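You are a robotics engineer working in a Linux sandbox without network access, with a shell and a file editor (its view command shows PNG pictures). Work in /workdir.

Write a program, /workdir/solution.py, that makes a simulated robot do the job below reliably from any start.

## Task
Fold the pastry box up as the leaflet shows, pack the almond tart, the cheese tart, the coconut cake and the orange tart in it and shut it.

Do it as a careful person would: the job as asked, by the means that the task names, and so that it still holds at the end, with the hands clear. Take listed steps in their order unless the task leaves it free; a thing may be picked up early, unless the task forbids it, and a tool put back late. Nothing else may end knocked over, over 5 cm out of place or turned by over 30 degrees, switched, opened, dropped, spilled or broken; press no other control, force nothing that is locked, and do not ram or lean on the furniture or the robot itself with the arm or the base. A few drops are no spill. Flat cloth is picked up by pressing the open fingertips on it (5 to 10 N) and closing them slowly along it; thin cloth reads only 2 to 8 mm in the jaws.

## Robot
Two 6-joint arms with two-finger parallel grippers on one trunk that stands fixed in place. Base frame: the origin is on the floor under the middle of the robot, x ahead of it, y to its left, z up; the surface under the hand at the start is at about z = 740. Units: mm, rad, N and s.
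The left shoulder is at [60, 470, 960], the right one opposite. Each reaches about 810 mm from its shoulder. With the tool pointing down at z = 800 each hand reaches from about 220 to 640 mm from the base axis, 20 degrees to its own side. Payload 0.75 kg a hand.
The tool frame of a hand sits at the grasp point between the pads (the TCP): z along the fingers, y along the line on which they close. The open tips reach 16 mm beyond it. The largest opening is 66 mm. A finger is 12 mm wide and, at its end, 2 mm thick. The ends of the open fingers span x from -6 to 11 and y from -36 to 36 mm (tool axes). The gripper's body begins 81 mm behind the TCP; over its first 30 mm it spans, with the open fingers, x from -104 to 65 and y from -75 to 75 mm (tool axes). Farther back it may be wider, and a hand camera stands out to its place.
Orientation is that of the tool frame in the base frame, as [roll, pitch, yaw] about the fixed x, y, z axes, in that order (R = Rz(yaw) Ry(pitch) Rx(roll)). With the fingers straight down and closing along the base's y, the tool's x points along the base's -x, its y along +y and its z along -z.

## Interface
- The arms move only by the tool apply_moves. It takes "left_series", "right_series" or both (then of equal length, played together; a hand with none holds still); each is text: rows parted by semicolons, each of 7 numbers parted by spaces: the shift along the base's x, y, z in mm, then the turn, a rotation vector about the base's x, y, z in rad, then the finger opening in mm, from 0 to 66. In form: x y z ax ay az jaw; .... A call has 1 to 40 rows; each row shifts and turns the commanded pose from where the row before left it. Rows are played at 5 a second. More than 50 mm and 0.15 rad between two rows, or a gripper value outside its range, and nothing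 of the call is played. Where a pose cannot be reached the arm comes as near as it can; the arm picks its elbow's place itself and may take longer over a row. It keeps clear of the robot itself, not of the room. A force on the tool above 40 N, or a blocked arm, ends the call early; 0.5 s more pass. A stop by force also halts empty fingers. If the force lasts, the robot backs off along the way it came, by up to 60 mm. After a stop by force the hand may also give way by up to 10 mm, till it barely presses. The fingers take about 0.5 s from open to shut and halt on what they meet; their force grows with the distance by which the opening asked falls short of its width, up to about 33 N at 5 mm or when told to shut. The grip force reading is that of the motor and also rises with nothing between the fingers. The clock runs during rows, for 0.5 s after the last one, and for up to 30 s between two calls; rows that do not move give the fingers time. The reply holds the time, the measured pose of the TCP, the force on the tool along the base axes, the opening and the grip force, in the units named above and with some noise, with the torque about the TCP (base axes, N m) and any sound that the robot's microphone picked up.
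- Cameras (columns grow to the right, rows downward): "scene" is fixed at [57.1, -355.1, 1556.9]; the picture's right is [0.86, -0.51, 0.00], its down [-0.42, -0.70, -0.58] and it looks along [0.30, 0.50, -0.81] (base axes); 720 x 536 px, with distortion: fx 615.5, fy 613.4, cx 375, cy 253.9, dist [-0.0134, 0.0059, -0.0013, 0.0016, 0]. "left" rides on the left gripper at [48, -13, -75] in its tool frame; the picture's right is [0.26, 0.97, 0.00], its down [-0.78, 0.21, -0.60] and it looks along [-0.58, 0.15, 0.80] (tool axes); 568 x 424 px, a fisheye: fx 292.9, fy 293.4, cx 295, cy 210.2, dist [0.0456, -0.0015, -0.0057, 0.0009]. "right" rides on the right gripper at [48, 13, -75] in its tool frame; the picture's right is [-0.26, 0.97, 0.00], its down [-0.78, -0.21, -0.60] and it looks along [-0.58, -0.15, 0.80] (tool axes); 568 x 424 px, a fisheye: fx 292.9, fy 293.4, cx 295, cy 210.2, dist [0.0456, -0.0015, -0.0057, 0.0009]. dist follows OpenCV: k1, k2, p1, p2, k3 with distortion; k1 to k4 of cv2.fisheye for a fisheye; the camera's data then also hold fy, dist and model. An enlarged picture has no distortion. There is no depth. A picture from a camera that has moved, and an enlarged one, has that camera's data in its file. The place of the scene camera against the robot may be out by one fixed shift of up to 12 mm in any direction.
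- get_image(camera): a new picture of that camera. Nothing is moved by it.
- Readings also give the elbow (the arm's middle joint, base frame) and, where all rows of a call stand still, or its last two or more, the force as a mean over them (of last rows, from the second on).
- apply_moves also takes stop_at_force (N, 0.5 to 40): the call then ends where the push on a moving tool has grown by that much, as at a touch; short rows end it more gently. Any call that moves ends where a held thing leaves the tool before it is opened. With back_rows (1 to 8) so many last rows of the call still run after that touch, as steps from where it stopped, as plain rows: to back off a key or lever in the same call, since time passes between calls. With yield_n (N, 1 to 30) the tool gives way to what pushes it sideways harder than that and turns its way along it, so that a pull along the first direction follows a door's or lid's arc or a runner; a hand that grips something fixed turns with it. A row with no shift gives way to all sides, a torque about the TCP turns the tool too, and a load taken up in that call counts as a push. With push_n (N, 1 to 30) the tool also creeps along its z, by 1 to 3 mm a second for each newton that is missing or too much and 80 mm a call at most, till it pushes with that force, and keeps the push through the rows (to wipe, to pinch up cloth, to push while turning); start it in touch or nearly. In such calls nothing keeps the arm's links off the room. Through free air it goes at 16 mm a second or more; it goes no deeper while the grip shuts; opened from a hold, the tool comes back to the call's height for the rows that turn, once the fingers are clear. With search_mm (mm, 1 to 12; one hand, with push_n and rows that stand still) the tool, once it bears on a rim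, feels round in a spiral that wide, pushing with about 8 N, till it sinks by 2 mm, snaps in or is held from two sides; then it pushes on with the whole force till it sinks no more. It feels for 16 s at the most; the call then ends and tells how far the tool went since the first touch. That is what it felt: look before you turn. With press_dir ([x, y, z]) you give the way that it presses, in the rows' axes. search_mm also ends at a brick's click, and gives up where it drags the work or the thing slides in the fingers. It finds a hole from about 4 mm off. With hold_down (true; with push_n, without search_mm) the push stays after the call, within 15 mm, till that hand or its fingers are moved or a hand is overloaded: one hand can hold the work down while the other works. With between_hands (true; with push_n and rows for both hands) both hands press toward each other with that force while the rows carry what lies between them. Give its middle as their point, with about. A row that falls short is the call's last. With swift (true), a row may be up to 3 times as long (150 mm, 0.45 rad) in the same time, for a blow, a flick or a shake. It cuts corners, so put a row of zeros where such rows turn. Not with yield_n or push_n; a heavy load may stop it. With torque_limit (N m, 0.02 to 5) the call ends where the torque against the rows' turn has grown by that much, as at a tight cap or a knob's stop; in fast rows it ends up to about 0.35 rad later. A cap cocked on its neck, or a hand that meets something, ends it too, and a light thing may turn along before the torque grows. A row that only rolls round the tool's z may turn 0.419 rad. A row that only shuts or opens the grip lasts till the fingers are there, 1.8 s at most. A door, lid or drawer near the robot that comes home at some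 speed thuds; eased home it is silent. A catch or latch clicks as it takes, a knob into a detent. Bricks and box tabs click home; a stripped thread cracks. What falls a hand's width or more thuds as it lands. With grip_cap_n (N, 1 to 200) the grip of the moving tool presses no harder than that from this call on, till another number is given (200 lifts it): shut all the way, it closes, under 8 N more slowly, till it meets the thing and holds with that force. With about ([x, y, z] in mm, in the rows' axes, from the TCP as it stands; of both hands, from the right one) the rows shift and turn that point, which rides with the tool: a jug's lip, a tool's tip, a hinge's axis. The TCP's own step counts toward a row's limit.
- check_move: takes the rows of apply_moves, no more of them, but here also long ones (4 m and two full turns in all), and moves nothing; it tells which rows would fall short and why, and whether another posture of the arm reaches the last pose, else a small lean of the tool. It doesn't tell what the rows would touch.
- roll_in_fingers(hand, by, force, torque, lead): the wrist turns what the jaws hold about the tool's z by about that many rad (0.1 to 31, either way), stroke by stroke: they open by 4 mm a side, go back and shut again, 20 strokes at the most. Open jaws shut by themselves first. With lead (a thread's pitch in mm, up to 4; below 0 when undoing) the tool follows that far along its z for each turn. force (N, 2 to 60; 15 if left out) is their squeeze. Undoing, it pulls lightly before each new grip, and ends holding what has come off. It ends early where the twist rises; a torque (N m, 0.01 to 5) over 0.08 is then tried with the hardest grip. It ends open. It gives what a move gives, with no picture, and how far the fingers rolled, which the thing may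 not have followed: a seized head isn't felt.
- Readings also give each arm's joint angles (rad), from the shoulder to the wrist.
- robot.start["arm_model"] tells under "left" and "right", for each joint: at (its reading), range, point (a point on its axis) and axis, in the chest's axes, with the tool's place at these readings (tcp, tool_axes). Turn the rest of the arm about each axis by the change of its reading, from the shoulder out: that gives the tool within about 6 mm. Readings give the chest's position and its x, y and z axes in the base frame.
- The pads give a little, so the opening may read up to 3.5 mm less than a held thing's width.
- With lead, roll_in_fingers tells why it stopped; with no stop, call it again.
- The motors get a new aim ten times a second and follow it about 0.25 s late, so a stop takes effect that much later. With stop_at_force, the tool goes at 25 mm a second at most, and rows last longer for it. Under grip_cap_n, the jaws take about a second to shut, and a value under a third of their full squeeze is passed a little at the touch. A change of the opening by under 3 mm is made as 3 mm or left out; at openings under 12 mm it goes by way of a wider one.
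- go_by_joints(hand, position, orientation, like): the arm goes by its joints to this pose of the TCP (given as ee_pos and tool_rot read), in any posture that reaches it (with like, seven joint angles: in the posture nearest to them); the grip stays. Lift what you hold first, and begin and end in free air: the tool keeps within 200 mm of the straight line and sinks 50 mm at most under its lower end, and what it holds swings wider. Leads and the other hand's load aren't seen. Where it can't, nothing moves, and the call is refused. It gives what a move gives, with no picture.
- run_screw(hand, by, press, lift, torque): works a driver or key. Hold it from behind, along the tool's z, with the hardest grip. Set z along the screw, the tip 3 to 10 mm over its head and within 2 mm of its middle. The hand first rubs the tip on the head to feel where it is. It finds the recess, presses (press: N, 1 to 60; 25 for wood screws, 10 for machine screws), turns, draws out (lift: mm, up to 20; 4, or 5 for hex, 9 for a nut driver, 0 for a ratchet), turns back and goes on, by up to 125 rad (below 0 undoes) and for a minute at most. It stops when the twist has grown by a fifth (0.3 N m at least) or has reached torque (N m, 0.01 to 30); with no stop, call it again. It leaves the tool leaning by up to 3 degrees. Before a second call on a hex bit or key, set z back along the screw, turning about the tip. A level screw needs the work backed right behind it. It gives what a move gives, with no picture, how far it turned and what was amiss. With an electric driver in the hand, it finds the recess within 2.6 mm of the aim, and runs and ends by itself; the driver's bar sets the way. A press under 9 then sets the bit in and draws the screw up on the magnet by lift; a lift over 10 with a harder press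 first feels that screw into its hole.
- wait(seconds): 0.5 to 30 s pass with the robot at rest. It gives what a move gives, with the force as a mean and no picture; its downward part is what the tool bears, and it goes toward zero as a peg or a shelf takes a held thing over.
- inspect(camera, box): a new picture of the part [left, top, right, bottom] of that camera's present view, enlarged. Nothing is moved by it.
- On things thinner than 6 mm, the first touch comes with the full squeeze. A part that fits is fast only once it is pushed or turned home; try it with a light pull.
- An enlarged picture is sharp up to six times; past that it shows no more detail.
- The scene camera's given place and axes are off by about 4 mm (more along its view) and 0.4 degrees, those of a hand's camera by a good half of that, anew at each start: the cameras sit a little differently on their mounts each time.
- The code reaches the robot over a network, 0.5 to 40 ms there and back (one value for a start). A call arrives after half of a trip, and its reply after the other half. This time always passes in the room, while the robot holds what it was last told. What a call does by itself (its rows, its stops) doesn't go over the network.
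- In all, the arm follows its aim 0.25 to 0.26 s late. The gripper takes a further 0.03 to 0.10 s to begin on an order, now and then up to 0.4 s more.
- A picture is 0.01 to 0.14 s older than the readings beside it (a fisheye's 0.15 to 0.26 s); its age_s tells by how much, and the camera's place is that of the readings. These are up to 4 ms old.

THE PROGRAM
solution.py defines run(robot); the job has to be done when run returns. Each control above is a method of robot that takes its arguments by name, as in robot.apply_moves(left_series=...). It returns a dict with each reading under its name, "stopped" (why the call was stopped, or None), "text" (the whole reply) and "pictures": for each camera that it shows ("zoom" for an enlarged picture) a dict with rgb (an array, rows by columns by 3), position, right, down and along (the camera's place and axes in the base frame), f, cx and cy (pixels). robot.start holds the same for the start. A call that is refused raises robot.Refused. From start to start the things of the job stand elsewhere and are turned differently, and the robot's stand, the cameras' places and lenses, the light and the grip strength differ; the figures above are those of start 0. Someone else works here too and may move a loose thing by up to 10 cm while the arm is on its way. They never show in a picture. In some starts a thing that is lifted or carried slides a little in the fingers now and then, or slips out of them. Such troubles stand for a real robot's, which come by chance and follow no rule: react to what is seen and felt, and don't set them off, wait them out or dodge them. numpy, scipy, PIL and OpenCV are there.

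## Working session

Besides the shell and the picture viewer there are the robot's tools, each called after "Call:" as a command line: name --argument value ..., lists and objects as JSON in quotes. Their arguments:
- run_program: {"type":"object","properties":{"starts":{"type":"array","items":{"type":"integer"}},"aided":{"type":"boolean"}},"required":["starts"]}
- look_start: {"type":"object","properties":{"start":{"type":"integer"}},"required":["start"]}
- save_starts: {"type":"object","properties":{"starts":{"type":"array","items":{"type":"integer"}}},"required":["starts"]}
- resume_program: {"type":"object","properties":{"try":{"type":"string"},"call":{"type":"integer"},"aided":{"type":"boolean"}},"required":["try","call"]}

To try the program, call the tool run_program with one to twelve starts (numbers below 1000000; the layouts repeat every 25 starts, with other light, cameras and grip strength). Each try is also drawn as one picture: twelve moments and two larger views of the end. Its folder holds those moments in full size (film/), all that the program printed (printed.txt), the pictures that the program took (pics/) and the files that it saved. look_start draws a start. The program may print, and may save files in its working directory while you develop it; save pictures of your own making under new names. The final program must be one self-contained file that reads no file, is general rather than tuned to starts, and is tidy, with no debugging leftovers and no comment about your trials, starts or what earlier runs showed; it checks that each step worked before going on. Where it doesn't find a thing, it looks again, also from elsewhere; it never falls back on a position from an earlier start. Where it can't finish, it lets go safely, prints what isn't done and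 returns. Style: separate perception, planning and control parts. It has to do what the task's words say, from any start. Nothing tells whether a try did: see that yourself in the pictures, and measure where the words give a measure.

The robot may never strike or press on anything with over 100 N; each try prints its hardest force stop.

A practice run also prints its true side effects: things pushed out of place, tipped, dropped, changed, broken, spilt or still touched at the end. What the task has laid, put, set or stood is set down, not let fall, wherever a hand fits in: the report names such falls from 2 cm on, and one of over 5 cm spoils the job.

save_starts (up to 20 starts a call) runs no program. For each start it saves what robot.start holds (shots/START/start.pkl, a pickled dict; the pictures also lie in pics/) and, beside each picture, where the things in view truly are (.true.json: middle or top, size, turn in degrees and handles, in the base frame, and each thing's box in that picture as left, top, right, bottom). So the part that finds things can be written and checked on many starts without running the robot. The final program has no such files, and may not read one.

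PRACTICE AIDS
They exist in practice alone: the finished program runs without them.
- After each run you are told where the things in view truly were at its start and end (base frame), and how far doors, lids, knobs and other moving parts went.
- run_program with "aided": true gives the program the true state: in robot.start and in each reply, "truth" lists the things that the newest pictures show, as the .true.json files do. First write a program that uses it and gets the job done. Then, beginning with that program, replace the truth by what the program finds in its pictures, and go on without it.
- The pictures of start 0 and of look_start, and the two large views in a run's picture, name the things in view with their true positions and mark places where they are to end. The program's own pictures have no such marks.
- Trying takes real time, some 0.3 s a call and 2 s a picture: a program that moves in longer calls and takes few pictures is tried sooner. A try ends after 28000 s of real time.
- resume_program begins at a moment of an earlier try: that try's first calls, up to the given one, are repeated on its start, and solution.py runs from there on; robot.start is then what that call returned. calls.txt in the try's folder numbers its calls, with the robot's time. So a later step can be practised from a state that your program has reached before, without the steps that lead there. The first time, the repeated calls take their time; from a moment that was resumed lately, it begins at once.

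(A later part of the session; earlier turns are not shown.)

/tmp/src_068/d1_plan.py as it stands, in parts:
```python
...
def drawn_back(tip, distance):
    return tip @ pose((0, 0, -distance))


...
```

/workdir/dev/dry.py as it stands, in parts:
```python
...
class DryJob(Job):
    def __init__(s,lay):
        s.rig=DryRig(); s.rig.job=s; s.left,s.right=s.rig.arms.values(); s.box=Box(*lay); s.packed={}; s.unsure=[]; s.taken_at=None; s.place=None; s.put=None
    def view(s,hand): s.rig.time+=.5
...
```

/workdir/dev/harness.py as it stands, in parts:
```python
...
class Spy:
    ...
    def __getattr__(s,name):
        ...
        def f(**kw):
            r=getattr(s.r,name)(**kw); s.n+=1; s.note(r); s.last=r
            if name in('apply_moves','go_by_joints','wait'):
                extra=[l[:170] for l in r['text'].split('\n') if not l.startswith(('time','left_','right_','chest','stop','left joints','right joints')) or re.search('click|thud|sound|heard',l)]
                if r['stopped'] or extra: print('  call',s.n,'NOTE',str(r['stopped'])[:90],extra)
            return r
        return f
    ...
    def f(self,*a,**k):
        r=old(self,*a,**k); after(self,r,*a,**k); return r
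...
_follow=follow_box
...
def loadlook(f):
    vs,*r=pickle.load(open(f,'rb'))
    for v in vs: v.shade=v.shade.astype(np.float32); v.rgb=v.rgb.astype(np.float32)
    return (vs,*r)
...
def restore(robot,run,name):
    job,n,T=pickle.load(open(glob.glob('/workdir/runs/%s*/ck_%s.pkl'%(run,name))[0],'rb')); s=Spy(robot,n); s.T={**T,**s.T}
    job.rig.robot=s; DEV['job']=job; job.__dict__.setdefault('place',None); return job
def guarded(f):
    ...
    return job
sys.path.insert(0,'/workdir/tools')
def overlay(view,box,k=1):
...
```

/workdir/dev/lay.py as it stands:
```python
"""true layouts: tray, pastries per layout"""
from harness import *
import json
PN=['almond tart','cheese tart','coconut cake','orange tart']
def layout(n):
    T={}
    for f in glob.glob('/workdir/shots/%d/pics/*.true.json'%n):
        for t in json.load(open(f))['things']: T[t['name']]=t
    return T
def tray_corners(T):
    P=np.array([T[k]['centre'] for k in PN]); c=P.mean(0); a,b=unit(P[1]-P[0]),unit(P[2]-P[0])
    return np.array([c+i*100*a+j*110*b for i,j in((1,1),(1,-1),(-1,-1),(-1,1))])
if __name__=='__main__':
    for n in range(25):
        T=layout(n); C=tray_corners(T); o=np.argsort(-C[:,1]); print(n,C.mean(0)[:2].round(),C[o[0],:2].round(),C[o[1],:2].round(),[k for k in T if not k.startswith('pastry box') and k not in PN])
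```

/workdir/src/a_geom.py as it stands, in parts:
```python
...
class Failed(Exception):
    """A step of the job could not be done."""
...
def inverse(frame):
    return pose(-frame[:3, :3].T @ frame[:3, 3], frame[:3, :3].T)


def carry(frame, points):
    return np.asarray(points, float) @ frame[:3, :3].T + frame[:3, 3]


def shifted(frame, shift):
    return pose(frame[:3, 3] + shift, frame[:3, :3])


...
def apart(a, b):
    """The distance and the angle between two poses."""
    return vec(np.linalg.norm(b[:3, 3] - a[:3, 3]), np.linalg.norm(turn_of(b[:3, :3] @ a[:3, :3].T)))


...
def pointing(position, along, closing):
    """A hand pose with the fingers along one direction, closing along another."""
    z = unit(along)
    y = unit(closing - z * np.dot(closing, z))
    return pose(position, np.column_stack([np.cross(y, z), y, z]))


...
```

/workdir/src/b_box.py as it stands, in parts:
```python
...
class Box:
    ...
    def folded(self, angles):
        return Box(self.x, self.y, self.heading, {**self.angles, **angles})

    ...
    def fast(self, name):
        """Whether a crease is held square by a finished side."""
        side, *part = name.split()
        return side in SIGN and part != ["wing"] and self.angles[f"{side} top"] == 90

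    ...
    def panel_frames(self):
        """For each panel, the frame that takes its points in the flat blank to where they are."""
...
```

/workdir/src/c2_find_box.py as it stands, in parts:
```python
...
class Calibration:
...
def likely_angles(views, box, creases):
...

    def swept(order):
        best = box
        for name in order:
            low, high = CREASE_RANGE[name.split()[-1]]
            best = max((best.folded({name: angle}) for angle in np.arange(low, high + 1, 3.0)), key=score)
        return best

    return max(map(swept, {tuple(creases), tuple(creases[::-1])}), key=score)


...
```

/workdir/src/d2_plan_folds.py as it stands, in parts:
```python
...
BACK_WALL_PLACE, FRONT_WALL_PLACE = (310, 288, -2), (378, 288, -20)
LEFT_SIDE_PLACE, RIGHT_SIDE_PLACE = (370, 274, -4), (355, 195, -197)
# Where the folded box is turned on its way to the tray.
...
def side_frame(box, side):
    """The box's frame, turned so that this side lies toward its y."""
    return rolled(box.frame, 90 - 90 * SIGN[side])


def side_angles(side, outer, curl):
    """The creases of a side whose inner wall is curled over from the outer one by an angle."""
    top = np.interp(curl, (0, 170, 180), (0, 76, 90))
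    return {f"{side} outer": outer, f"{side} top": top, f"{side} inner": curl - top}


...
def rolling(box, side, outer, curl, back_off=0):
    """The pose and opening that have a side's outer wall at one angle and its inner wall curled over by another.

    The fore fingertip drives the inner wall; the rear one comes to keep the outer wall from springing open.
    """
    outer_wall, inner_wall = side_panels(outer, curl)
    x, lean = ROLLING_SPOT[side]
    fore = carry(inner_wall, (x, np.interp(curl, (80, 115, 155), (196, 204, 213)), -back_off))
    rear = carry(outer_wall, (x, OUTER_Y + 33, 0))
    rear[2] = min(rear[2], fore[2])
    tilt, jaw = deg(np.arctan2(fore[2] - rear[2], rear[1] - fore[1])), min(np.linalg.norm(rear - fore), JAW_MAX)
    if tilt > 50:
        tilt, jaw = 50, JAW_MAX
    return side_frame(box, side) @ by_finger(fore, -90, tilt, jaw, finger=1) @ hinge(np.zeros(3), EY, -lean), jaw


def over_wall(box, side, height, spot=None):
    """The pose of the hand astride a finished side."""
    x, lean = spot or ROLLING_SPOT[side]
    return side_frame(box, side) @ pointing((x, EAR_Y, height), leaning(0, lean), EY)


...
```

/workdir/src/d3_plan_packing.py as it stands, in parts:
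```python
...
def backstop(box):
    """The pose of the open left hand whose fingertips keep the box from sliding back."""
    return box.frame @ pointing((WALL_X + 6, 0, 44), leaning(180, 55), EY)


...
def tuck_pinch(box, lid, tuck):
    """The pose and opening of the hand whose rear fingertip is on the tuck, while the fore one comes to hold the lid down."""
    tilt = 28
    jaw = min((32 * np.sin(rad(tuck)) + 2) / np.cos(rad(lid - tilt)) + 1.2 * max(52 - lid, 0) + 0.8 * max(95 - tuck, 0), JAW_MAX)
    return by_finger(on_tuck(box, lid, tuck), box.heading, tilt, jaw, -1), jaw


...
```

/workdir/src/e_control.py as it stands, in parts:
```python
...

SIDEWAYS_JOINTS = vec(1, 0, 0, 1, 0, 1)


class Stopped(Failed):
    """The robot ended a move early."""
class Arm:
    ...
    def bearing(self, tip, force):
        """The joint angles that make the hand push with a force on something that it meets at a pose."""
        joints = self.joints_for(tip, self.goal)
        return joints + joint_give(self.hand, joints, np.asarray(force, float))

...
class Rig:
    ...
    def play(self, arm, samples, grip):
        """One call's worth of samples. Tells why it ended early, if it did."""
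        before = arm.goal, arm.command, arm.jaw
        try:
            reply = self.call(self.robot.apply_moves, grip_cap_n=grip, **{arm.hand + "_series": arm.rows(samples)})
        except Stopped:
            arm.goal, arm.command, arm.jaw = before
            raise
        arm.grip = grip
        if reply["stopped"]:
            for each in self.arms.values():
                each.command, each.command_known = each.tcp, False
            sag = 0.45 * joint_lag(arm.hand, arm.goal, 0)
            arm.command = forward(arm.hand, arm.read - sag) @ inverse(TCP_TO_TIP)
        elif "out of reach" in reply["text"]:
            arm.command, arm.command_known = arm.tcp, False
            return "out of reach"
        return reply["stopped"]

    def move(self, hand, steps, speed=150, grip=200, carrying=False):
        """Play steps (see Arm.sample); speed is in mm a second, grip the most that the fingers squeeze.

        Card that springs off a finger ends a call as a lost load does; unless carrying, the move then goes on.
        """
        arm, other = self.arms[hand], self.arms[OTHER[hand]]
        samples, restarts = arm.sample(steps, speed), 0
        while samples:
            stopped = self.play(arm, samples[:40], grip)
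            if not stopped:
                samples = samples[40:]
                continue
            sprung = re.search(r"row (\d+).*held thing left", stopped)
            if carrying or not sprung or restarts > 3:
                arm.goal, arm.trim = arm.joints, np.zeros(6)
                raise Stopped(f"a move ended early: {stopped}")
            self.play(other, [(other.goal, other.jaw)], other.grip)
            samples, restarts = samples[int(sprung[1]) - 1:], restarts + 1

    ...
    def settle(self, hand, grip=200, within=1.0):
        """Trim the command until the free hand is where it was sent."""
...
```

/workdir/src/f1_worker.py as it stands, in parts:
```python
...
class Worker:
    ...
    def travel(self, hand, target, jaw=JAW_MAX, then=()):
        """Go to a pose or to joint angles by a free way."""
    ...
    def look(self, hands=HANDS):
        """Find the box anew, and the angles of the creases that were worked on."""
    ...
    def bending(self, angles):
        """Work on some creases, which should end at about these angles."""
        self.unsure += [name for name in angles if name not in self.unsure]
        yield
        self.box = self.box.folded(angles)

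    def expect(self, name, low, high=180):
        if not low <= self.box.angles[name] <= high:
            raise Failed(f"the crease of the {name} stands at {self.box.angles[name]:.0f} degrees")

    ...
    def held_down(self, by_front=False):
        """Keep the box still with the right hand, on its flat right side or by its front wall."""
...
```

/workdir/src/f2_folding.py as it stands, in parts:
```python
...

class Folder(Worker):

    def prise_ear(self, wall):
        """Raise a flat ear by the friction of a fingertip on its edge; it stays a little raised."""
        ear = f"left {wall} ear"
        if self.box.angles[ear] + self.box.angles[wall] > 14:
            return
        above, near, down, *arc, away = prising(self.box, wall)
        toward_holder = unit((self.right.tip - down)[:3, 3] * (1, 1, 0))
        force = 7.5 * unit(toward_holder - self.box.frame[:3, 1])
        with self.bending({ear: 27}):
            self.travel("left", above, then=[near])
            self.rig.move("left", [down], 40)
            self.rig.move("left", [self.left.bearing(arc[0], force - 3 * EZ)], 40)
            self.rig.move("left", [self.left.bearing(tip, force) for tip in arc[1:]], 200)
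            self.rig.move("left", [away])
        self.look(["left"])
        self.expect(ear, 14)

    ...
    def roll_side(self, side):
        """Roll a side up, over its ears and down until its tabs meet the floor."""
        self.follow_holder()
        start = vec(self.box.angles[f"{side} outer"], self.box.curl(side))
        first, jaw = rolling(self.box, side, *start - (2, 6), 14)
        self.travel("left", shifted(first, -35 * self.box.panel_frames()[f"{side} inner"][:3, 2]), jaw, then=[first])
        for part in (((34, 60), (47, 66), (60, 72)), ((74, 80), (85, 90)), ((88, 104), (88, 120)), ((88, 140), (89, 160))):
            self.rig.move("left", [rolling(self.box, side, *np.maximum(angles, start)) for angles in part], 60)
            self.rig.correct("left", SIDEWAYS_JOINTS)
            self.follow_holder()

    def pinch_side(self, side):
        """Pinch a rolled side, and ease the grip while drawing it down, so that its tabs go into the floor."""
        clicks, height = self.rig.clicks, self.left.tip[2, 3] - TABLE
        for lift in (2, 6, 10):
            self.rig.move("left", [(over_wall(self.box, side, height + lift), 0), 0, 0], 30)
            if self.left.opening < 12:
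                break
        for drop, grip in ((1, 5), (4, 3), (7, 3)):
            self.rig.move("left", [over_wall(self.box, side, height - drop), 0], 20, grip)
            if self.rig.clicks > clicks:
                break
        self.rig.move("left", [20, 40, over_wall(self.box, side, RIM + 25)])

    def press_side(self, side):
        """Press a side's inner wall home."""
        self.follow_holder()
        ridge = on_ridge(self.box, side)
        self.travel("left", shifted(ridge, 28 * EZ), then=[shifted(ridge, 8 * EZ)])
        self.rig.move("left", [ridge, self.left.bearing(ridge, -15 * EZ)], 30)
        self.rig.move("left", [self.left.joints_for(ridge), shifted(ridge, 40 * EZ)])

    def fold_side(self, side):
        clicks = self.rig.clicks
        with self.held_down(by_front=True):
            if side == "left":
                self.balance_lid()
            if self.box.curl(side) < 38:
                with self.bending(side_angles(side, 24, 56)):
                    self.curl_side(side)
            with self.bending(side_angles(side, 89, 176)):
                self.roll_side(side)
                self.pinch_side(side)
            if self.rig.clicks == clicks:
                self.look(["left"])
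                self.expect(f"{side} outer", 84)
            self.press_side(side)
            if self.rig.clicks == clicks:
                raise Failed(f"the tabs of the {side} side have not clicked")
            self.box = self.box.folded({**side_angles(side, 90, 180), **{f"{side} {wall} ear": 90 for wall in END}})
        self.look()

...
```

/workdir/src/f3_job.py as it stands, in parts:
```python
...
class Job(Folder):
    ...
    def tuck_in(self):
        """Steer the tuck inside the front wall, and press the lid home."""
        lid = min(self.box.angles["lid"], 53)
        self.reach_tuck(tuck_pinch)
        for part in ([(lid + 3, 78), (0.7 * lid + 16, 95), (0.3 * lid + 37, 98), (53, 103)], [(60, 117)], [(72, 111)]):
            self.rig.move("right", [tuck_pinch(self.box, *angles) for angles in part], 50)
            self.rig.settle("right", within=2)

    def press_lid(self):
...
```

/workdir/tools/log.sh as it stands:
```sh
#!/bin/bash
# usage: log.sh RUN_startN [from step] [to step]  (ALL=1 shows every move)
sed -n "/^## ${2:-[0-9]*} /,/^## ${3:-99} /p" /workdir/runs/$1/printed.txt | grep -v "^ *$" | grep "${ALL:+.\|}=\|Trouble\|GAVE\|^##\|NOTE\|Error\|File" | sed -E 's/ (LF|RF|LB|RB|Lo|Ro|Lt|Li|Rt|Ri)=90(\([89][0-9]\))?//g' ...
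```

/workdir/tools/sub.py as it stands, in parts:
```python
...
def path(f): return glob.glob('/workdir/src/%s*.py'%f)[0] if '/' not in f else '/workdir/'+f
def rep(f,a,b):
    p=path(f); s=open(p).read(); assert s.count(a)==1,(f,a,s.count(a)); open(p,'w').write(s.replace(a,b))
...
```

```bash
cd /workdir && ALL=1 W=150 tools/log.sh 072_start4 14 15 | sed 's/ [LR][FBoti]=[-0-9.()]*//g' | tail -5; ALL=1 W=150 tools/log.sh 072_start4 19 20 | sed 's/ [LR][FBoti]=[-0-9.()]*//g' | awk '!/j[0-9.]* $/ || NR<12' | head -48
```

```text
  426 l [-65 -103 29] e[1 -0 -2] F15 j8.4 box=(336,106,743,65,1)
  427 l [-35 -92 93] e[-1 -2 0] F7 j30.3 box=(336,105,741,65,0)
  434 LOOK 0.81 [ 330.1  103.6 -295.3] [336. 105.  65.] F=90 B=91 lid=-19(-17) tuck=56 Lw=93 Rw=94 0.4s
== ck 15 call 434 t 894.5
## 15 packing the almond tart
## 19 shutting the box
  561 l [87 0 51] e[2 0 -1] F6 j66.0 
  562 l [86 1 51] e[1 1 -2] F9 j66.0 
  563 l [85 0 52] e[-0 0 -1] F5 j66.0 
  564 l [73 0 45] e[1 0 1] F5 j66.0 alm=(353,67,754,0)
  566 r [68 -1 188] e[1 -1 2] F26 j65.7 coc=(294,92,754,0)
  567 r [-75 -2 105] e[1 -2 3] F7 j65.7 B=91.3 lid=46.8 tuck=95.4
  568 wait l [72 -0 43] e[-0 -0 -1] F4 j66.0 
  569 r [-21 -3 183] e[-1 -3 -1] F16 j65.7 lid=26.1 tuck=57.2
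  570 r [-57 -2 231] e[-0 -2 -0] F16 j65.7 
  576 LOOK 0.83 [ 330.   103.3 -295. ] [335. 105.  65.] F=90 B=92 lid=25 tuck=57 Lw=93 Rw=94 1.8s
  579 r [-39 -2 123] e[0 -2 8] F13 j37.2 lid=51.9 tuck=92.8
  581 r [-38 -2 119] e[1 -2 4] F12 j37.2 lid=53.7 tuck=94.5 coc=(295,94,754,0)
  582 r [-39 -2 112] e[-1 -2 -3] F8 j37.2 box=(336,107,741,65,0) lid=57.6 alm=(354,69,754,0) che=(380,123,754,0) ora=(319,149,754,0)
  583 r [-41 -0 111] e[-2 -0 -5] F9 j36.9 tuck=92.4 coc=(293,95,754,0)
  584 r [-37 1 98] e[-1 1 -1] F22 j35.7 box=(336,110,741,65,0) lid=64.6 tuck=100.4 alm=(354,73,754,0) che=(379,127,754,0) coc=(294,98,754,0) ora=(318,
  585 r [-32 0 93] e[7 0 17] F26 j45.6 box=(337,112,741,66,0) B=90.0 lid=65.8 tuck=99.2 alm=(354,75,754,0) coc=(294,100,754,0)
  588 r [-32 0 91] e[7 0 15] F37 j46.8 B=88.7 lid=67.2
  call 590 NOTE stopped in row 10 (right hand): the force on the tool passed its limit at 46 N (the readin []
Trouble in shutting the box: a move ended early: stopped in row 10 (right hand): the force on the tool passed its limit at 46 N (the readings are from
  591 l [72 0 42] e[0 0 0] F7 j66.0 box=(332,102,741,64,0) B=91.3 lid=86.9 tuck=44.8 alm=(350,63,754,0) che=(377,117,754,0) coc=(289,90,754,0) ora=(31
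  596 r [-68 0 86] e[3 0 6] F18 j66.0 lid=72.3 tuck=52.1
  597 r [-77 0 112] e[2 -0 7] F17 j66.0 lid=59.8
  598 r [-85 0 138] e[2 -0 6] F18 j66.0 lid=54.1
  608 LOOK 0.77 [ 327.8  100.  -295.7] [332. 101.  64.] F=90 B=92 lid=53 tuck=57(52) Lw=93 Rw=94 0.9s
  612 r [-47 -0 140] e[-2 -0 0] F15 j63.0 tuck=54.4
  613 r [-42 -0 114] e[-3 -0 -1] F20 j37.5 box=(333,104,741,65,0) lid=60.4 tuck=84.7 alm=(351,65,754,0) che=(378,120,754,0) coc=(290,92,754,0) ora=(31
  615 r [-39 -1 115] e[0 -1 -0] F4 j37.5 tuck=86.8 alm=(352,67,754,0)
  616 r [-36 -1 100] e[0 -1 1] F14 j37.8 box=(334,107,741,65,0) lid=65.7 tuck=97.4 che=(379,123,754,0) coc=(290,96,754,0) ora=(316,151,754,0)
  617 r [-40 -1 76] e[-1 -1 1] F8 j44.7 lid=76.2 tuck=87.8 alm=(353,70,754,0)
  618 r [-62 0 54] e[10 0 18] F18 j66.0 box=(332,103,741,64,0) lid=87.0 tuck=41.7 alm=(351,65,754,0) che=(377,119,754,0) coc=(287,93,754,0) ora=(314,1
  619 wait l [74 2 42] e[2 2 -2] F3 j66.0 tuck=40.3
  620 r [-63 1 124] e[-1 1 -0] F9 j66.0 lid=57.2 tuck=52.1
  628 LOOK 0.80 [ 326.7  101.7 -295.4] [332. 103.  64.] F=91 B=91 lid=56 tuck=90(52) Lw=93 Rw=94 0.8s
Trouble in shutting the box: the crease of the lid stands at 56 degrees.
  636 LOOK 0.82 [ 326.7  101.7 -295.4] [332. 103.  64.] F=91 B=92 lid=56 tuck=53 Lw=93 Rw=94 1.6s
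  641 l [73 -1 44] e[1 -1 0] F10 j66.0 lid=55.6
  643 r [-48 -0 135] e[-2 -0 -1] F15 j66.0 tuck=56.8
  644 r [-43 -1 115] e[-5 -1 -1] F18 j37.5 box=(333,105,741,65,0) lid=58.1 tuck=85.4
  646 r [-38 -0 116] e[0 -0 -0] F19 j37.5 lid=56.8 tuck=91.7 alm=(351,67,754,0) che=(378,121,754,0) coc=(287,95,754,0) ora=(314,150,754,0)
  647 r [-34 -0 99] e[1 -0 -1] F18 j35.7 box=(333,108,741,65,0) B=90.1 lid=64.1 tuck=105.8 alm=(352,69,754,0) che=(378,124,754,0) coc=(288,97,754,0) o
  648 r [-37 -0 79] e[2 -0 2] F7 j44.7 lid=73.6 tuck=100.6
  651 r [-65 1 48] e[7 1 11] F9 j66.0 box=(331,103,741,64,0) F=89.8 lid=91.5 tuck=88.1 alm=(350,65,754,0) che=(377,119,754,0) coc=(286,94,754,0) ora=(
  661 LOOK 0.86 [ 325.9  101.7 -295.5] [331. 103.  64.] F=92(90) B=91 lid=91 tuck=90(88) Lw=93 Rw=94 0.9s
== ck 20 call 662 t 1222.8
```

```bash
cd /workdir && for s in 5 11; do ALL=1 W=130 tools/log.sh 072_start$s 1 2 | grep -v ' r \[' | head -14; done; ALL=1 W=150 tools/log.sh 072_start6 17 18 | awk '!/j[0-9.]* $/' | head -20
```

```text
## 1 bringing the flat box into reach
  52 l [93 126 6] e[1 -0 1] F10 j65.9 
  53 l [88 117 6] e[10 20 -3] F19 j65.9 box=(392,217,742,26,0)
  54 l [77 76 57] e[1 1 0] F10 j65.9 box=(394,216,742,26,0) LB=6.2
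  55 l [93 141 62] e[1 1 -0] F12 j65.9 
  61 LOOK 0.93 [397.5 214.3  25.4] [394. 216.  26.] LB=6 0.4s
Trouble in bringing the flat box into reach: the crease of the left back ear stands at 6 degrees.
  73 LOOK 0.94 [397.4 214.5  25.4] [394. 217.  26.] LB=6 0.3s
  77 l [93 127 6] e[1 1 1] F9 j65.9 
  78 l [91 117 6] e[13 21 -2] F19 j65.9 
  79 l [77 77 57] e[1 4 1] F7 j65.9 box=(395,215,745,26,2) LB=65.8
  80 l [92 141 61] e[-0 1 -1] F12 j65.9 box=(395,215,742,26,0) LB=29.9
  86 LOOK 0.93 [398.6 212.8  25.3] [395. 215.  26.] LB=29 0.5s
  88 l [101 141 25] e[3 3 0] F7 j57.0 
## 1 bringing the flat box into reach
  52 l [91 127 6] e[-1 1 1] F8 j65.9 
  53 l [77 82 9] e[0 0 1] F10 j65.9 
  54 l [76 60 57] e[-0 0 1] F8 j65.9 
  55 l [92 141 63] e[-0 1 1] F13 j65.9 
  61 LOOK 0.98 [401.  248.2  11.1] [394. 248.  11.]  0.5s
Trouble in bringing the flat box into reach: the crease of the left back ear stands at 1 degrees.
  73 LOOK 0.95 [400.9 248.2  11.2] [394. 248.  11.]  0.3s
  77 l [93 127 5] e[1 1 0] F6 j65.9 
  78 l [93 118 6] e[16 36 -2] F17 j66.2 box=(394,245,742,11,0)
  79 l [92 66 70] e[16 7 13] F6 j65.9 B=1.6 LB=79.3
  80 l [92 142 62] e[0 2 -0] F13 j65.9 LB=37.2
  86 LOOK 0.95 [402.2 244.9  10.7] [395. 245.  10.] LB=37 0.5s
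  88 l [101 136 24] e[3 -1 -0] F9 j57.0 B=-0.0
## 17 packing the coconut cake
  call 527 NOTE stopped in row 7 (right hand): the held thing left the tool; the commanded pose is now the []
Trouble in packing the coconut cake: a move ended early: stopped in row 7 (right hand): the held thing left the tool; the commanded pose is now the me
  537 LOOK 0.77 [ 311.5  102.7 -268.3] [311. 105.  92.] F=91 B=92(89) lid=-19(-16) tuck=53(56) Lw=94 Rw=92 0.4s
  547 r [-188 -95 32] e[0 -1 -0] F11 j66.0 coc=(410,-76,755,0)
  550 r [-217 -92 105] e[-1 1 -2] F14 j44.5 coc=(408,-118,846,1)
  551 r [-84 -26 129] e[1 2 2] F11 j44.5 coc=(337,13,871,1)
  554 r [-5 -31 93] e[-1 1 -0] F17 j44.5 coc=(341,92,835,1)
  555 r [36 -33 39] e[-3 -0 -1] F21 j44.5 coc=(340,134,782,1)
  557 r [38 -33 41] e[-1 -1 0] F7 j44.5 coc=(340,136,783,1)
  558 r [39 -33 14] e[-0 -1 1] F18 j44.5 coc=(340,137,757,1)
  559 r [39 -33 16] e[0 -1 3] F3 j59.5 coc=(339,137,754,0)
== ck 18 call 564 t 1026.5
## 18 packing the orange tart
```

```bash
cd /workdir && ALL=1 W=150 tools/log.sh 072_start6 17 18 | head -16; grep -n 'coc=' runs/072_start6/printed.txt | head -5 | sed 's/.*\(  [0-9]* [lr] \).*\(coc=[^ ]*\).*/\1 \2/'; ls runs/072_start6/pics | tail -22 | tr '\n' ' '; awk '$1>=516 && $1<=548' runs/072_start6/calls.txt | tr '\n' ';' | sed 's/ s / /g; s/apply_moves/m/g'
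```

```text
## 17 packing the coconut cake
  522 r [-158 -94 34] e[-2 0 2] F10 j65.9 
  523 r [-158 -95 34] e[-1 -1 2] F11 j65.9 
  524 r [-156 -95 33] e[-0 -1 1] F10 j65.9 
  525 r [-146 -98 15] e[-1 1 1] F10 j65.9 
  526 r [-145 -99 14] e[0 -1 0] F7 j44.0 
  call 527 NOTE stopped in row 7 (right hand): the held thing left the tool; the commanded pose is now the []
Trouble in packing the coconut cake: a move ended early: stopped in row 7 (right hand): the held thing left the tool; the commanded pose is now the me
  537 LOOK 0.77 [ 311.5  102.7 -268.3] [311. 105.  92.] F=91 B=92(89) lid=-19(-16) tuck=53(56) Lw=94 Rw=92 0.4s
  547 r [-188 -95 32] e[0 -1 -0] F11 j66.0 coc=(410,-76,755,0)
  548 r [-176 -96 15] e[1 -1 1] F11 j66.0 
  549 r [-174 -96 14] e[2 -1 0] F7 j44.6 
  550 r [-217 -92 105] e[-1 1 -2] F14 j44.5 coc=(408,-118,846,1)
  551 r [-84 -26 129] e[1 2 2] F11 j44.5 coc=(337,13,871,1)
  554 r [-5 -31 93] e[-1 1 -0] F17 j44.5 coc=(341,92,835,1)
  555 r [36 -33 39] e[-3 -0 -1] F21 j44.5 coc=(340,134,782,1)
  50 r  coc=(412,-45,755,0)
  547 r  coc=(410,-76,755,0)
  550 r  coc=(408,-118,846,1)
  551 r  coc=(337,13,871,1)
  554 r  coc=(341,92,835,1)
606_right.json 606_right.png 617_right.json 617_right.png 620_right.json 620_right.png 623_right.json 623_right.png 626_right.json 626_right.png 633_right.json 633_right.png 643_right.json 643_right.png 658_right.json 658_right.png 661_right.json 661_right.png 683_right.json 683_right.png 686_right.json 686_right.png 516 965.4 m;517 966.4 wait;518 966.4 get_image;519 969.2 m;520 970.2 wait;521 970.2 get_image;522 971.4 m;523 972.1 m;524 972.8 m;525 973.9 m;526 976.7 m;527 979.9 m;528 980.6 go_by_joints;529 981.3 m;530 982.1 go_by_joints;531 985.0 m;532 988.4 m;533 989.4 wait;534 989.4 get_image;535 992.2 m;536 993.2 wait;537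 993.2 get_image;538 995.3 m;539 996.3 wait;540 996.3 get_image;541 998.6 m;542 999.6 wait;543 999.6 get_image;544 1003.1 m;545 1004.1 wait;546 1004.1 get_image;547 1005.3 m;548 1006.4 m;
```

```bash
cd /workdir && cp -r src bak/src_072 && cat > /tmp/e2.py <<'E'
import sys; sys.path.insert(0,'/workdir/tools')
from sub import *
rep('c2','''    def swept(order):
        best = box
        for name in order:
            low, high = CREASE_RANGE[name.split()[-1]]
            best = max((best.folded({name: angle}) for angle in np.arange(low, high + 1, 3.0)), key=score)
        return best

    return max(map(swept, {tuple(creases), tuple(creases[::-1])}), key=score)
''','''    def swept(best, order):
        for name in order:
            low, high = CREASE_RANGE[name.split()[-1]]
            best = max((best.folded({name: angle}) for angle in np.arange(low, high + 1, 3.0)), key=score)
        return best

    curled = [box.folded(side_angles(side, outer, curl)) for side in SIGN if f"{side} outer" in creases
              for outer in range(0, 91, 5) for curl in range(0, 181, 9)]
    start = max([box, *curled], key=score)
    return max((swept(start, order) for order in {tuple(creases), tuple(creases[::-1])}), key=score)
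''')
E
python3 /tmp/e2.py; cat > /tmp/t4.py <<'E'
from harness import *
import harness as H
from multiprocessing import Pool
def one(f):
    vs,box,unsure,b0,T=loadlook(f)
    s=[s for s in SIGN if s+' outer' in unsure and not box.fast(s+' outer')]
    if not s: return
    s=s[0]; S=s[0].upper(); box=Box(box.x,box.y,box.heading,box.angles); t=time.time(); b,a=H._follow(vs,box,unsure)
    return '%s %.2f true %.0f %.0f old %.0f %.0f new %.0f %.0f  %.0fs'%(f[14:-4],a,T[S+'o']['now'],T[S+'t']['now']+T[S+'i']['now'],b0.angles[s+' outer'],b0.curl(s),b.angles[s+' outer'],b.curl(s),time.time()-t)
if __name__=='__main__':
    for r in Pool(2).map(one,sorted(glob.glob('/workdir/runs/072*/look_*.pkl')+glob.glob('/workdir/runs/068*/look_*.pkl'))):
        if r: print(r)
E
tools/py /tmp/t4.py
```

```text
068_start0/look_346 0.87 true 90 179 old 90 154 new 90 154  4s
068_start2/look_255 0.85 true 90 179 old 90 165 new 90 160  4s
072_start1/look_262 0.84 true 66 53 old 35 185 new 44 54  4s
072_start1/look_295 0.83 true 30 52 old 28 182 new 29 54  4s
072_start1/look_327 0.86 true 29 47 old 27 181 new 30 47  3s
072_start1/look_371 0.83 true 29 45 old 22 180 new 29 45  3s
072_start1/look_405 0.83 true 18 43 old 5 177 new 19 43  4s
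072_start11/look_287 0.83 true 22 66 old 26 67 new 21 73  4s
072_start11/look_314 0.87 true 89 171 old 90 157 new 90 160  4s
072_start11/look_371 0.85 true 89 174 old 90 159 new 90 159  3s
072_start11/look_397 0.88 true 89 173 old 90 161 new 90 162  3s
072_start11/look_419 0.80 true 51 116 old 48 108 new 48 110  4s
072_start17/look_336 0.84 true 90 179 old 90 156 new 90 156  4s
072_start8/look_359 0.77 true 90 179 old 91 171 new 91 171  4s
072_start8/look_379 0.81 true 90 179 old 90 161 new 90 161  4s
072_start8/look_414 0.82 true 90 179 old 90 161 new 90 161  4s
072_start8/look_443 0.82 true 90 179 old 90 162 new 90 163  4s
```

```bash
cd /workdir; ALL=1 W=130 tools/log.sh 072_start11 8 9 | sed 's/ R[FBoti]=[-0-9.()]*//g' | awk '$1>=295 && $1<=318 || $1>=336 && $1<=354' | awk '!/ r \[/' | cut -c1-120; grep -h -B3 'heard: click' runs/068*/printed.txt runs/072*/printed.txt | grep -o 'j[0-9.]* .*[LR]t=[0-9.]*' | sed 's/ box=[^ ]*//; s/ [A-Za-z]*[BFo]=[-0-9.]*//g' | tr '\n' ';'
```

```text
  295 l [-25 124 61] e[-0 1 -2] F12 j65.9 Lo=40.1.2 Li=4.6
  296 l [-21 82 54] e[4 4 1] F11 j55.9 Lo=88.1 Lt=74.7 Li=2.7
  297 l [-20 76 42] e[5 3 1] F8 j47.4 box=(354,259,742,-7,0).0.4 Lt=99.0 Li=10.1
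  300 l [-23 82 19] e[2 1 3] F6 j26.3 box=(352,256,742,-6,0) Li=60.2
  301 l [-25 89 22] e[0 -1 0] F13 j20.7 F=88.0 B=87.7 Lo=88.9 Lt=88.9 Li=75.4
  302 l [-25 90 26] e[0 -0 1] F12 j17.8 box=(352,255,747,-6,3) F=90.2 B=85.8 Lt=80.9 Li=87.0
  303 l [-25 91 30] e[0 1 1] F13 j14.4 box=(352,255,750,-7,5) B=84.2 Lt=74.2 Li=97.5
  304 l [-23 91 21] e[2 1 2] F7 j14.8 box=(352,254,742,-7,0) F=87.2 Li=99.2
  305 l [-23 91 19] e[2 1 4] F11 j15.2 
  306 l [-23 91 15] e[2 1 3] F10 j15.9 
  307 l [-25 85 90] e[0 -5 1] F7 j39.6 
  314 LOOK 0.84 [359.7 252.9  -6.3] [352. 254.  -7.] F=89 B=84 LF=88(90) LB=89 Lt=82(74) Li=75(98) 2.6s
  316 l [-11 72 58] e[14 -8 15] F29 j64.8 Lt=76.2 Li=95.0
  317 l [-10 68 103] e[-2 0 -1] F10 j65.9 
  318 l [-12 69 103] e[-2 1 -0] F10 j65.9 
  336 l [-35 93 39] e[0 2 2] F6 j37.7 
  337 l [-36 92 38] e[-0 1 1] F7 j11.8 box=(350,254,741,-7,0) Lt=73.1 Li=98.9
  338 l [-34 98 40] e[-1 -1 1] F10 j10.7 box=(360,274,742,-5,0) Lt=71.0 Li=103.4
  339 l [-38 91 100] e[-1 -0 -0] F8 j29.6 
  346 LOOK 0.86 [367.8 273.6  -4.6] [360. 274.  -5.] F=86(87) B=84 Lt=82(71) Li=75(104) 1.6s
  352 l [-19 56 29] e[6 -24 12] F33 j25.9 box=(354,275,741,-2,0)
  354 l [-21 42 31] e[-2 -13 1] F14 j56.6 box=(354,277,742,-2,0)
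j26.0 Lt=98.9;j8.4 Lt=70.7;j8.7 Rt=79.2;j27.4 Lt=98.4;j9.8 Lt=68.7;j8.7 Lt=77.3;j48.4 Rt=78.1;j26.3 Rt=99.2;j8.4 Rt=72.5;j40.5 Lt=74.8;j8.6 Rt=70.0;j47.2 Lt=82.2;j26.5 Lt=98.6;j8.2 Lt=71.7;j27.3 Rt=99.0;j8.2 Rt=72.6;j9.0 Rt=77.0;j8.5 Lt=69.9;j8.5 Lt=72.0;j46.9 Rt=78.7;j25.5 Rt=99.4;j8.5 Rt=70.0;j8.6 Lt=71.7;j8.6 Lt=75.6;j26.4 Rt=99.1;j8.4 Rt=69.9;j9.2 Rt=80.1;j47.1 Lt=85.0;j25.7 Lt=98.5;j8.3 Lt=72.0;j8.7 Rt=74.3;j39.6 Rt=75.5;j28.5 Lt=98.5;j8.4 Lt=69.2;j45.0 Rt=87.9;j26.1 Rt=99.3;j8.4 Rt=69.6;j27.4 Lt=91.9;j8.4 Lt=70.4;j9.2 Lt=80.1;j46.8 Rt=81.4;j27.4 Rt=99.1;j8.3 Rt=73.4;j8.4 Lt=69.9;j8.7 Lt=72.2;j8.7 Lt=73.5;j26.4 Rt=99.0;j8.4 Rt=70.4;j9.3 Rt=79.3;
```

```bash
cd /workdir && cat > /tmp/e3.py <<'E'
import sys; sys.path.insert(0,'/workdir/tools')
from sub import *
rep('d2','(370, 274, -4), (355','(378, 276, -1), (355')
rep('d2','''    The fore fingertip drives the inner wall; the rear one comes to keep the outer wall from springing open.
''','''    The fore fingertip drives the inner wall, at first so near its crease that only the outer wall gives;
    the rear one comes to keep that from springing open.
''')
rep('d2','np.interp(curl, (80, 115, 155), (196, 204, 213)), -back_off))','np.interp(outer + curl, (130, 172, 203, 244), (178, 196, 204, 213)), -back_off))')
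rep('d2','''        tilt, jaw = 50, JAW_MAX
''','''        tilt, jaw = 50, min(jaw, max(fore[2] - 16, 0))
''')
rep('f2','''        self.travel("left", shifted(first, -35 * self.box.panel_frames()[f"{side} inner"][:3, 2]), jaw, then=[first])
        for part in (((34, 60), (47, 66), (60, 72)), ((74, 80), (85, 90)), ((88, 104), (88, 120)), ((88, 140), (89, 160))):
''','''        outside = shifted(first, 45 * side_frame(self.box, side)[:3, 1] + 5 * EZ)
        self.travel("left", drawn_back(outside, 50), jaw, then=[outside, first])
        for part in (((36, 54), (50, 57), (64, 62)), ((77, 72), (86, 88)), ((88, 104), (88, 120)), ((88, 140), (89, 160))):
''')
rep('f2','''        clicks, height = self.rig.clicks, self.left.tip[2, 3] - TABLE
        for lift in (2, 6, 10):
            self.rig.move("left", [(over_wall(self.box, side, height + lift), 0), 0, 0], 30)
            if self.left.opening < 12:
                break
        for drop, grip in ((1, 5), (4, 3), (7, 3)):
            self.rig.move("left", [over_wall(self.box, side, height - drop), 0], 20, grip)
            if self.rig.clicks > clicks:
                break
        self.rig.move("left", [20, 40, over_wall(self.box, side, RIM + 25)])
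''','''        for lift in (2, 6, 10):
            self.rig.move("left", [(over_wall(self.box, side, height + lift), 0), 0, 0], 30)
            closed = self.left.opening < 11
            if closed:
                break
        for drop, grip in ((1, 5), (4, 3), (7, 3)):
            if not self.clicked(side):
                self.rig.move("left", [over_wall(self.box, side, height - drop), 0], 20, grip)
        self.rig.move("left", [20, 40])
        return closed or self.clicked(side)
''')
rep('f2','''    def pinch_side(self, side):
        """Pinch a rolled side, and ease the grip while drawing it down, so that its tabs go into the floor."""
''','''    def clicked(self, side):
        """Whether tabs have clicked since work on a side began."""
        return self.rig.clicks > self.clicks_before[side]

    def pinch_side(self, side, height):
        """Pinch a rolled side, and ease the grip while drawing its tabs down into the floor. Tells whether it has closed."""
''')
rep('f2','''        clicks = self.rig.clicks
        with self.held_down(by_front=True):
            if side''','''        self.clicks_before.setdefault(side, self.rig.clicks)
        with self.held_down(by_front=True):
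            if side''')
rep('f2','''            with self.bending(side_angles(side, 89, 176)):
                self.roll_side(side)
                self.pinch_side(side)
            if self.rig.clicks == clicks:
                self.look(["left"])
                self.expect(f"{side} outer", 84)
            self.press_side(side)
            if self.rig.clicks == clicks:
''','''            if not self.clicked(side):
                self.close_side(side)
            self.press_side(side)
            if not self.clicked(side):
''')
rep('f2','''    def press_side(self, side):''','''    def close_side(self, side):
        with self.bending(side_angles(side, 89, 176)):
            if self.box.curl(side) < 135:
                self.roll_side(side)
            else:
                self.travel("left", over_wall(self.box, side, RIM + 25), then=[over_wall(self.box, side, 19)])
            for height in (self.left.tip[2, 3] - TABLE, 30, 19, 36):
                if self.pinch_side(side, height):
                    break
            self.rig.move("left", [over_wall(self.box, side, RIM + 25)])
        if not self.clicked(side):
            self.look(["left"])
            self.expect(f"{side} outer", 84)

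    def press_side(self, side):''')
rep('f2','''class Folder(Worker):
''','''class Folder(Worker):

    def __init__(self, robot):
        super().__init__(robot)
        self.clicks_before = {}
''')
rep('f2','''            self.rig.move("left", [down], 40)
            self.rig.move("left", [self.left.bearing(arc[0], force - 3 * EZ)], 40)
''','''            self.rig.move("left", [self.left.bearing(down, -2 * EZ)], 40)
            self.rig.move("left", [self.left.bearing(arc[0], force - 4 * EZ)], 40)
''')
rep('e','''                raise Stopped(f"a move ended early: {stopped}")''','''                raise (Unreachable if stopped == OUT_OF_REACH else Stopped)(f"a move ended early ({stopped})")''')
rep('e','''        elif "out of reach" in reply["text"]:
            arm.command, arm.command_known = arm.tcp, False
            return "out of reach"''','''        elif OUT_OF_REACH in reply["text"]:
            arm.command, arm.command_known = arm.tcp, False
            return OUT_OF_REACH''')
rep('e','''SIDEWAYS_JOINTS = vec(1, 0, 0, 1, 0, 1)
''','''SIDEWAYS_JOINTS = vec(1, 0, 0, 1, 0, 1)
OUT_OF_REACH = "out of reach"
''')
rep('d3','pointing((WALL_X + 6, 0, 44)','pointing((WALL_X + 2, 0, 44)')
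rep('f3','''        """Steer the tuck inside the front wall, and press the lid home."""''','''        """Bend the tuck well past square, and steer it down inside the front wall."""''')
rep('f3','''        for part in ([(lid + 3, 78), (0.7 * lid + 16, 95), (0.3 * lid + 37, 98), (53, 103)], [(60, 117)], [(72, 111)]):
            self.rig.move("right", [tuck_pinch(self.box, *angles) for angles in part], 50)
            self.rig.settle("right", within=2)
''','''        for part in ([(lid + 3, 78), (0.7 * lid + 16, 95), (0.3 * lid + 37, 100), (53, 108)], [(60, 126)]):
            self.rig.move("right", [tuck_pinch(self.box, *angles) for angles in part], 50)
            self.rig.settle("right", within=2)
        self.rig.move("right", [tuck_pinch(self.box, 72, 116)], 40)
        if apart(self.right.aim, self.right.tip)[0] > 13:
            raise Failed("the tuck has caught on the front wall")
''')
E
python3 /tmp/e3.py; cat > /tmp/t5.py <<'E'
from harness import *
b=Box(372,274,-5,{'back':89,'front':89})
for a in ((22,50,14),(24,56),(36,54),(50,57),(64,62),(77,72),(86,88),(88,104),(88,120),(88,140),(89,160)):
    tip,j=rolling(b,'left',*a); L=inverse(b.frame)@tip
    print(a,'tips',carry(L,[(0,j/2,0),(0,-j/2,0)])[:,1:].ravel(),'jaw %.0f tilt %.0f'%(j,deg(np.arctan2(-L[1,2],-L[2,2]))))
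b=Box(320,105,-270,{'back':91,'front':89})
for a in ((28,78),(53,108),(60,117),(60,126),(72,116)):
    tip,j=tuck_pinch(b,*a); bb=b.folded({'lid':a[0],'tuck':a[1]}); L=inverse(b.frame)@tip
    print(a,'tips',carry(L,[(0,j/2,0),(0,-j/2,0)])[:,::2].ravel(),'jaw %.0f'%j,'edge',carry(inverse(b.frame)@bb.panel_frames()['tuck'],(TUCK_EDGE,0,0))[::2],'crease',carry(inverse(b.frame)@bb.panel_frames()['tuck'],(TUCK_X,0,0))[::2])
E
tools/py /tmp/t5.py
```

```text
(22, 50, 14) tips [190.2  21.7 174.5  40.4] jaw 24 tilt 50
(24, 56) tips [178.2  23.4 157.7  47.8] jaw 32 tilt 50
(36, 54) tips [175.7  26.3 147.4  60.1] jaw 44 tilt 50
(50, 57) tips [161.4  34.6 130.5  71.4] jaw 48 tilt 50
(64, 62) tips [141.3  41.4 110.9  77.6] jaw 47 tilt 50
(77, 72) tips [117.   42.   83.9  81.4] jaw 51 tilt 50
(86, 88) tips [96.9 34.2 58.4 72.9] jaw 55 tilt 45
(88, 104) tips [95.8 34.3 51.1 60.3] jaw 52 tilt 30
(88, 120) tips [95.8 34.3 50.5 47.2] jaw 47 tilt 16
(88, 140) tips [95.8 30.7 56.  30.7] jaw 40 tilt -0
(89, 160) tips [95.2 16.7 68.  16.7] jaw 27 tilt -0
(28, 78) tips [ 30.1 198.4 -28.2 167.4] jaw 66 edge [-49.2 161. ] crease [  2.4 176.8]
(53, 108) tips [-18.7 125.2 -50.3 108.4] jaw 36 edge [-57.   87.6] crease [-40.4 138.8]
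(60, 117) tips [-18.2 110.1 -50.   93.2] jaw 36 edge [-50.8  71.3] crease [-48.9 125.2]
(60, 126) tips [-15.9 108.6 -45.   93.2] jaw 33 edge [-42.3  71.5] crease [-48.9 125. ]
(72, 116) tips [-16.7  88.6 -54.4  68.5] jaw 43 edge [-51.   46.9] crease [-59.4 100.1]
```

```bash
cd /workdir && python3 - <<'E'
s=open('dev/harness.py').read()
s=s.replace("""str(r['stopped'])[:90],extra)""","""str(r['stopped'])[:90],extra)
                if r['stopped'] and 'blocked' in r['stopped']: print('  BLOCKED',r['stopped'],deg(r['left_joint angles']),deg(r['right_joint angles']),r['left_contact_force'],r['left_ft_torque'])""")
s=s.replace("job.__dict__.setdefault('place',None);","job.__dict__.setdefault('clicks_before',{});")
open('dev/harness.py','w').write(s)
E
tools/py dev/dry.py 99 5 12 2>&1 | tail -8
```

```text
Traceback (most recent call last):
  File "/workdir/dev/dry.py", line 49, in <module>
    step()
    ~~~~^^
  File "/workdir/src/f2_folding.py", line 231, in fold_side
    self.clicks_before.setdefault(side, self.rig.clicks)
    ^^^^^^^^^^^^^^^^^^
AttributeError: 'DryJob' object has no attribute 'clicks_before'
```

```bash
cd /workdir && grep -n 'packed' dev/dry.py | cut -c1-220; sed -i 's/s\.packed={}/s.packed={}; s.clicks_before={}/; s/self\.packed={}/self.packed={}; self.clicks_before={}/' dev/dry.py; tools/py dev/dry.py 99 5 12 2>&1 | tail -8
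```

```text
28:        s.rig=DryRig(); s.rig.job=s; s.left,s.right=s.rig.arms.values(); s.box=Box(*lay); s.packed={}; s.unsure=[]; s.taken_at=None; s.place=None; s.put=None
30:    def survey(s): s.view_from('right',table_gaze(TRAY_TARGETS[0])); return {k:vec(*s.T[k]['centre'][:2],PASTRY_TOP) for k in PASTRIES if k not in s.packed}
33:    def newly_packed(s):
   press_down r [ 65  67  47  26  35 -46]  NEARLIMIT
   held_down r [ 65  64  45  32  33 -46]  NEARLIMIT
layout 12
   press_down r [ 65  67  47  26  35 -46]  NEARLIMIT
   fork_side r [ 62  67  35  36  44 -42]  NEARLIMIT
   press_down r [ 65  67  47  26  35 -46]  NEARLIMIT
   held_down r [ 65  64  45  32  33 -46]  NEARLIMIT
t 851.6999999999999
```

```bash
cd /workdir && sed -n 112,170p src/a_geom.py; grep -n NEARLIMIT dev/dry.py | cut -c1-260
```

```text
# Arm kinematics. A hand's pose is that of the middle between its fingertips.
# ---------------------------------------------------------------------------

HANDS = ("left", "right")
OTHER = dict(zip(HANDS, HANDS[::-1]))
SHOULDER = {"left": vec(60, 470, 960), "right": vec(60, -470, 960)}
MIRROR = {"left": vec(-1, 1, 1, -1, 1, -1), "right": np.ones(6)}
UPPER_ARM, FOREARM, WRIST_TO_TCP = vec(59.55, 0, 300), 300.0, 199.7
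TCP_TO_TIP = pose((2.5, 0, 16))
JOINT_LOW = vec(-3.054, -1.815, 0.035, -3.054, -1.832, -3.054)
JOINT_HIGH = vec(3.054, 1.221, 3.106, 3.054, 2.199, 3.054)
JOINT_MARGIN = vec(0.1, 0.08, 0.2, 0.2, 0.2, 0.2)
JOINT_STIFFNESS = vec(43, 265, 227, 10.4, 42, 10.4) * 1e3
JOINT_LEVERS = vec(600, 600, 480, 220, 220, 100)
JAW_MAX, FULL_SPAN = 66.0, 594.0
STAND_X, STAND_TOP = 187.0, 835.0


def arm_frames(hand, joints):
    """Elbow, wrist and hand pose at these joint angles."""
    q = joints * MIRROR[hand]
    upper = turn(EZ * q[0]) @ turn(EY * q[1])
    fore = upper @ turn(EY * q[2])
    tool = fore @ turn(EZ * q[3]) @ turn(EY * q[4]) @ turn(EZ * q[5])
    elbow = SHOULDER[hand] + upper @ UPPER_ARM
    wrist = elbow + fore[:, 2] * FOREARM
    return elbow, wrist, pose(wrist + tool[:, 2] * WRIST_TO_TCP, tool) @ TCP_TO_TIP


def forward(hand, joints):
    return arm_frames(hand, joints)[2]


def backward(hand, tip, like=None):
    """Joint angles for a hand pose: nearest to `like`, else with the wrist bent down."""
    tcp = tip @ inverse(TCP_TO_TIP)
    wrist = tcp[:3, 3] - tcp[:3, 2] * WRIST_TO_TCP - SHOULDER[hand]
    span, upper = np.linalg.norm(wrist), np.linalg.norm(UPPER_ARM)
    if span > upper + FOREARM - 2:
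        raise Unreachable(f"the {hand} arm is too short for {np.round(tip[:3, 3])}")
    crank = np.arctan2(UPPER_ARM[0], UPPER_ARM[2])
    waist = np.arctan2(wrist[1], wrist[0])
    shoulder = (np.arctan2(np.hypot(*wrist[:2]), wrist[2]) - crank
                - np.arccos((upper ** 2 + span ** 2 - FOREARM ** 2) / (2 * upper * span)))
    elbow = crank + np.arccos((span ** 2 - upper ** 2 - FOREARM ** 2) / (2 * upper * FOREARM))
    rest = (turn(EZ * waist) @ turn(EY * (shoulder + elbow))).T @ tcp[:3, :3]
    roll, bend = np.arctan2(rest[1, 2], rest[0, 2]), np.arccos(np.clip(rest[2, 2], -1, 1))
    spin = np.arctan2(rest[2, 1], -rest[2, 0])
    options = [vec(waist, shoulder, elbow, roll, bend, spin) * MIRROR[hand],
               vec(waist, shoulder, elbow, wrap(roll + np.pi), -bend, wrap(spin + np.pi)) * MIRROR[hand]]
    if like is None:
        return options[0]
    options = [like + wrap(q - like) for q in options]
    return min(options, key=lambda q: np.abs(q - like).sum())


def within_range(joints, margin):
    return np.all(joints > JOINT_LOW + margin) and np.all(joints < JOINT_HIGH - margin)

17:        if not all(within_range(q,.075) for q in qs): warn+=' NEARLIMIT'
```

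```bash
cd /workdir && sed -i 's/(378, 276, -1), (355/(377, 272, -1), (355/' src/d2_plan_folds.py
```

```text
(no output)
```

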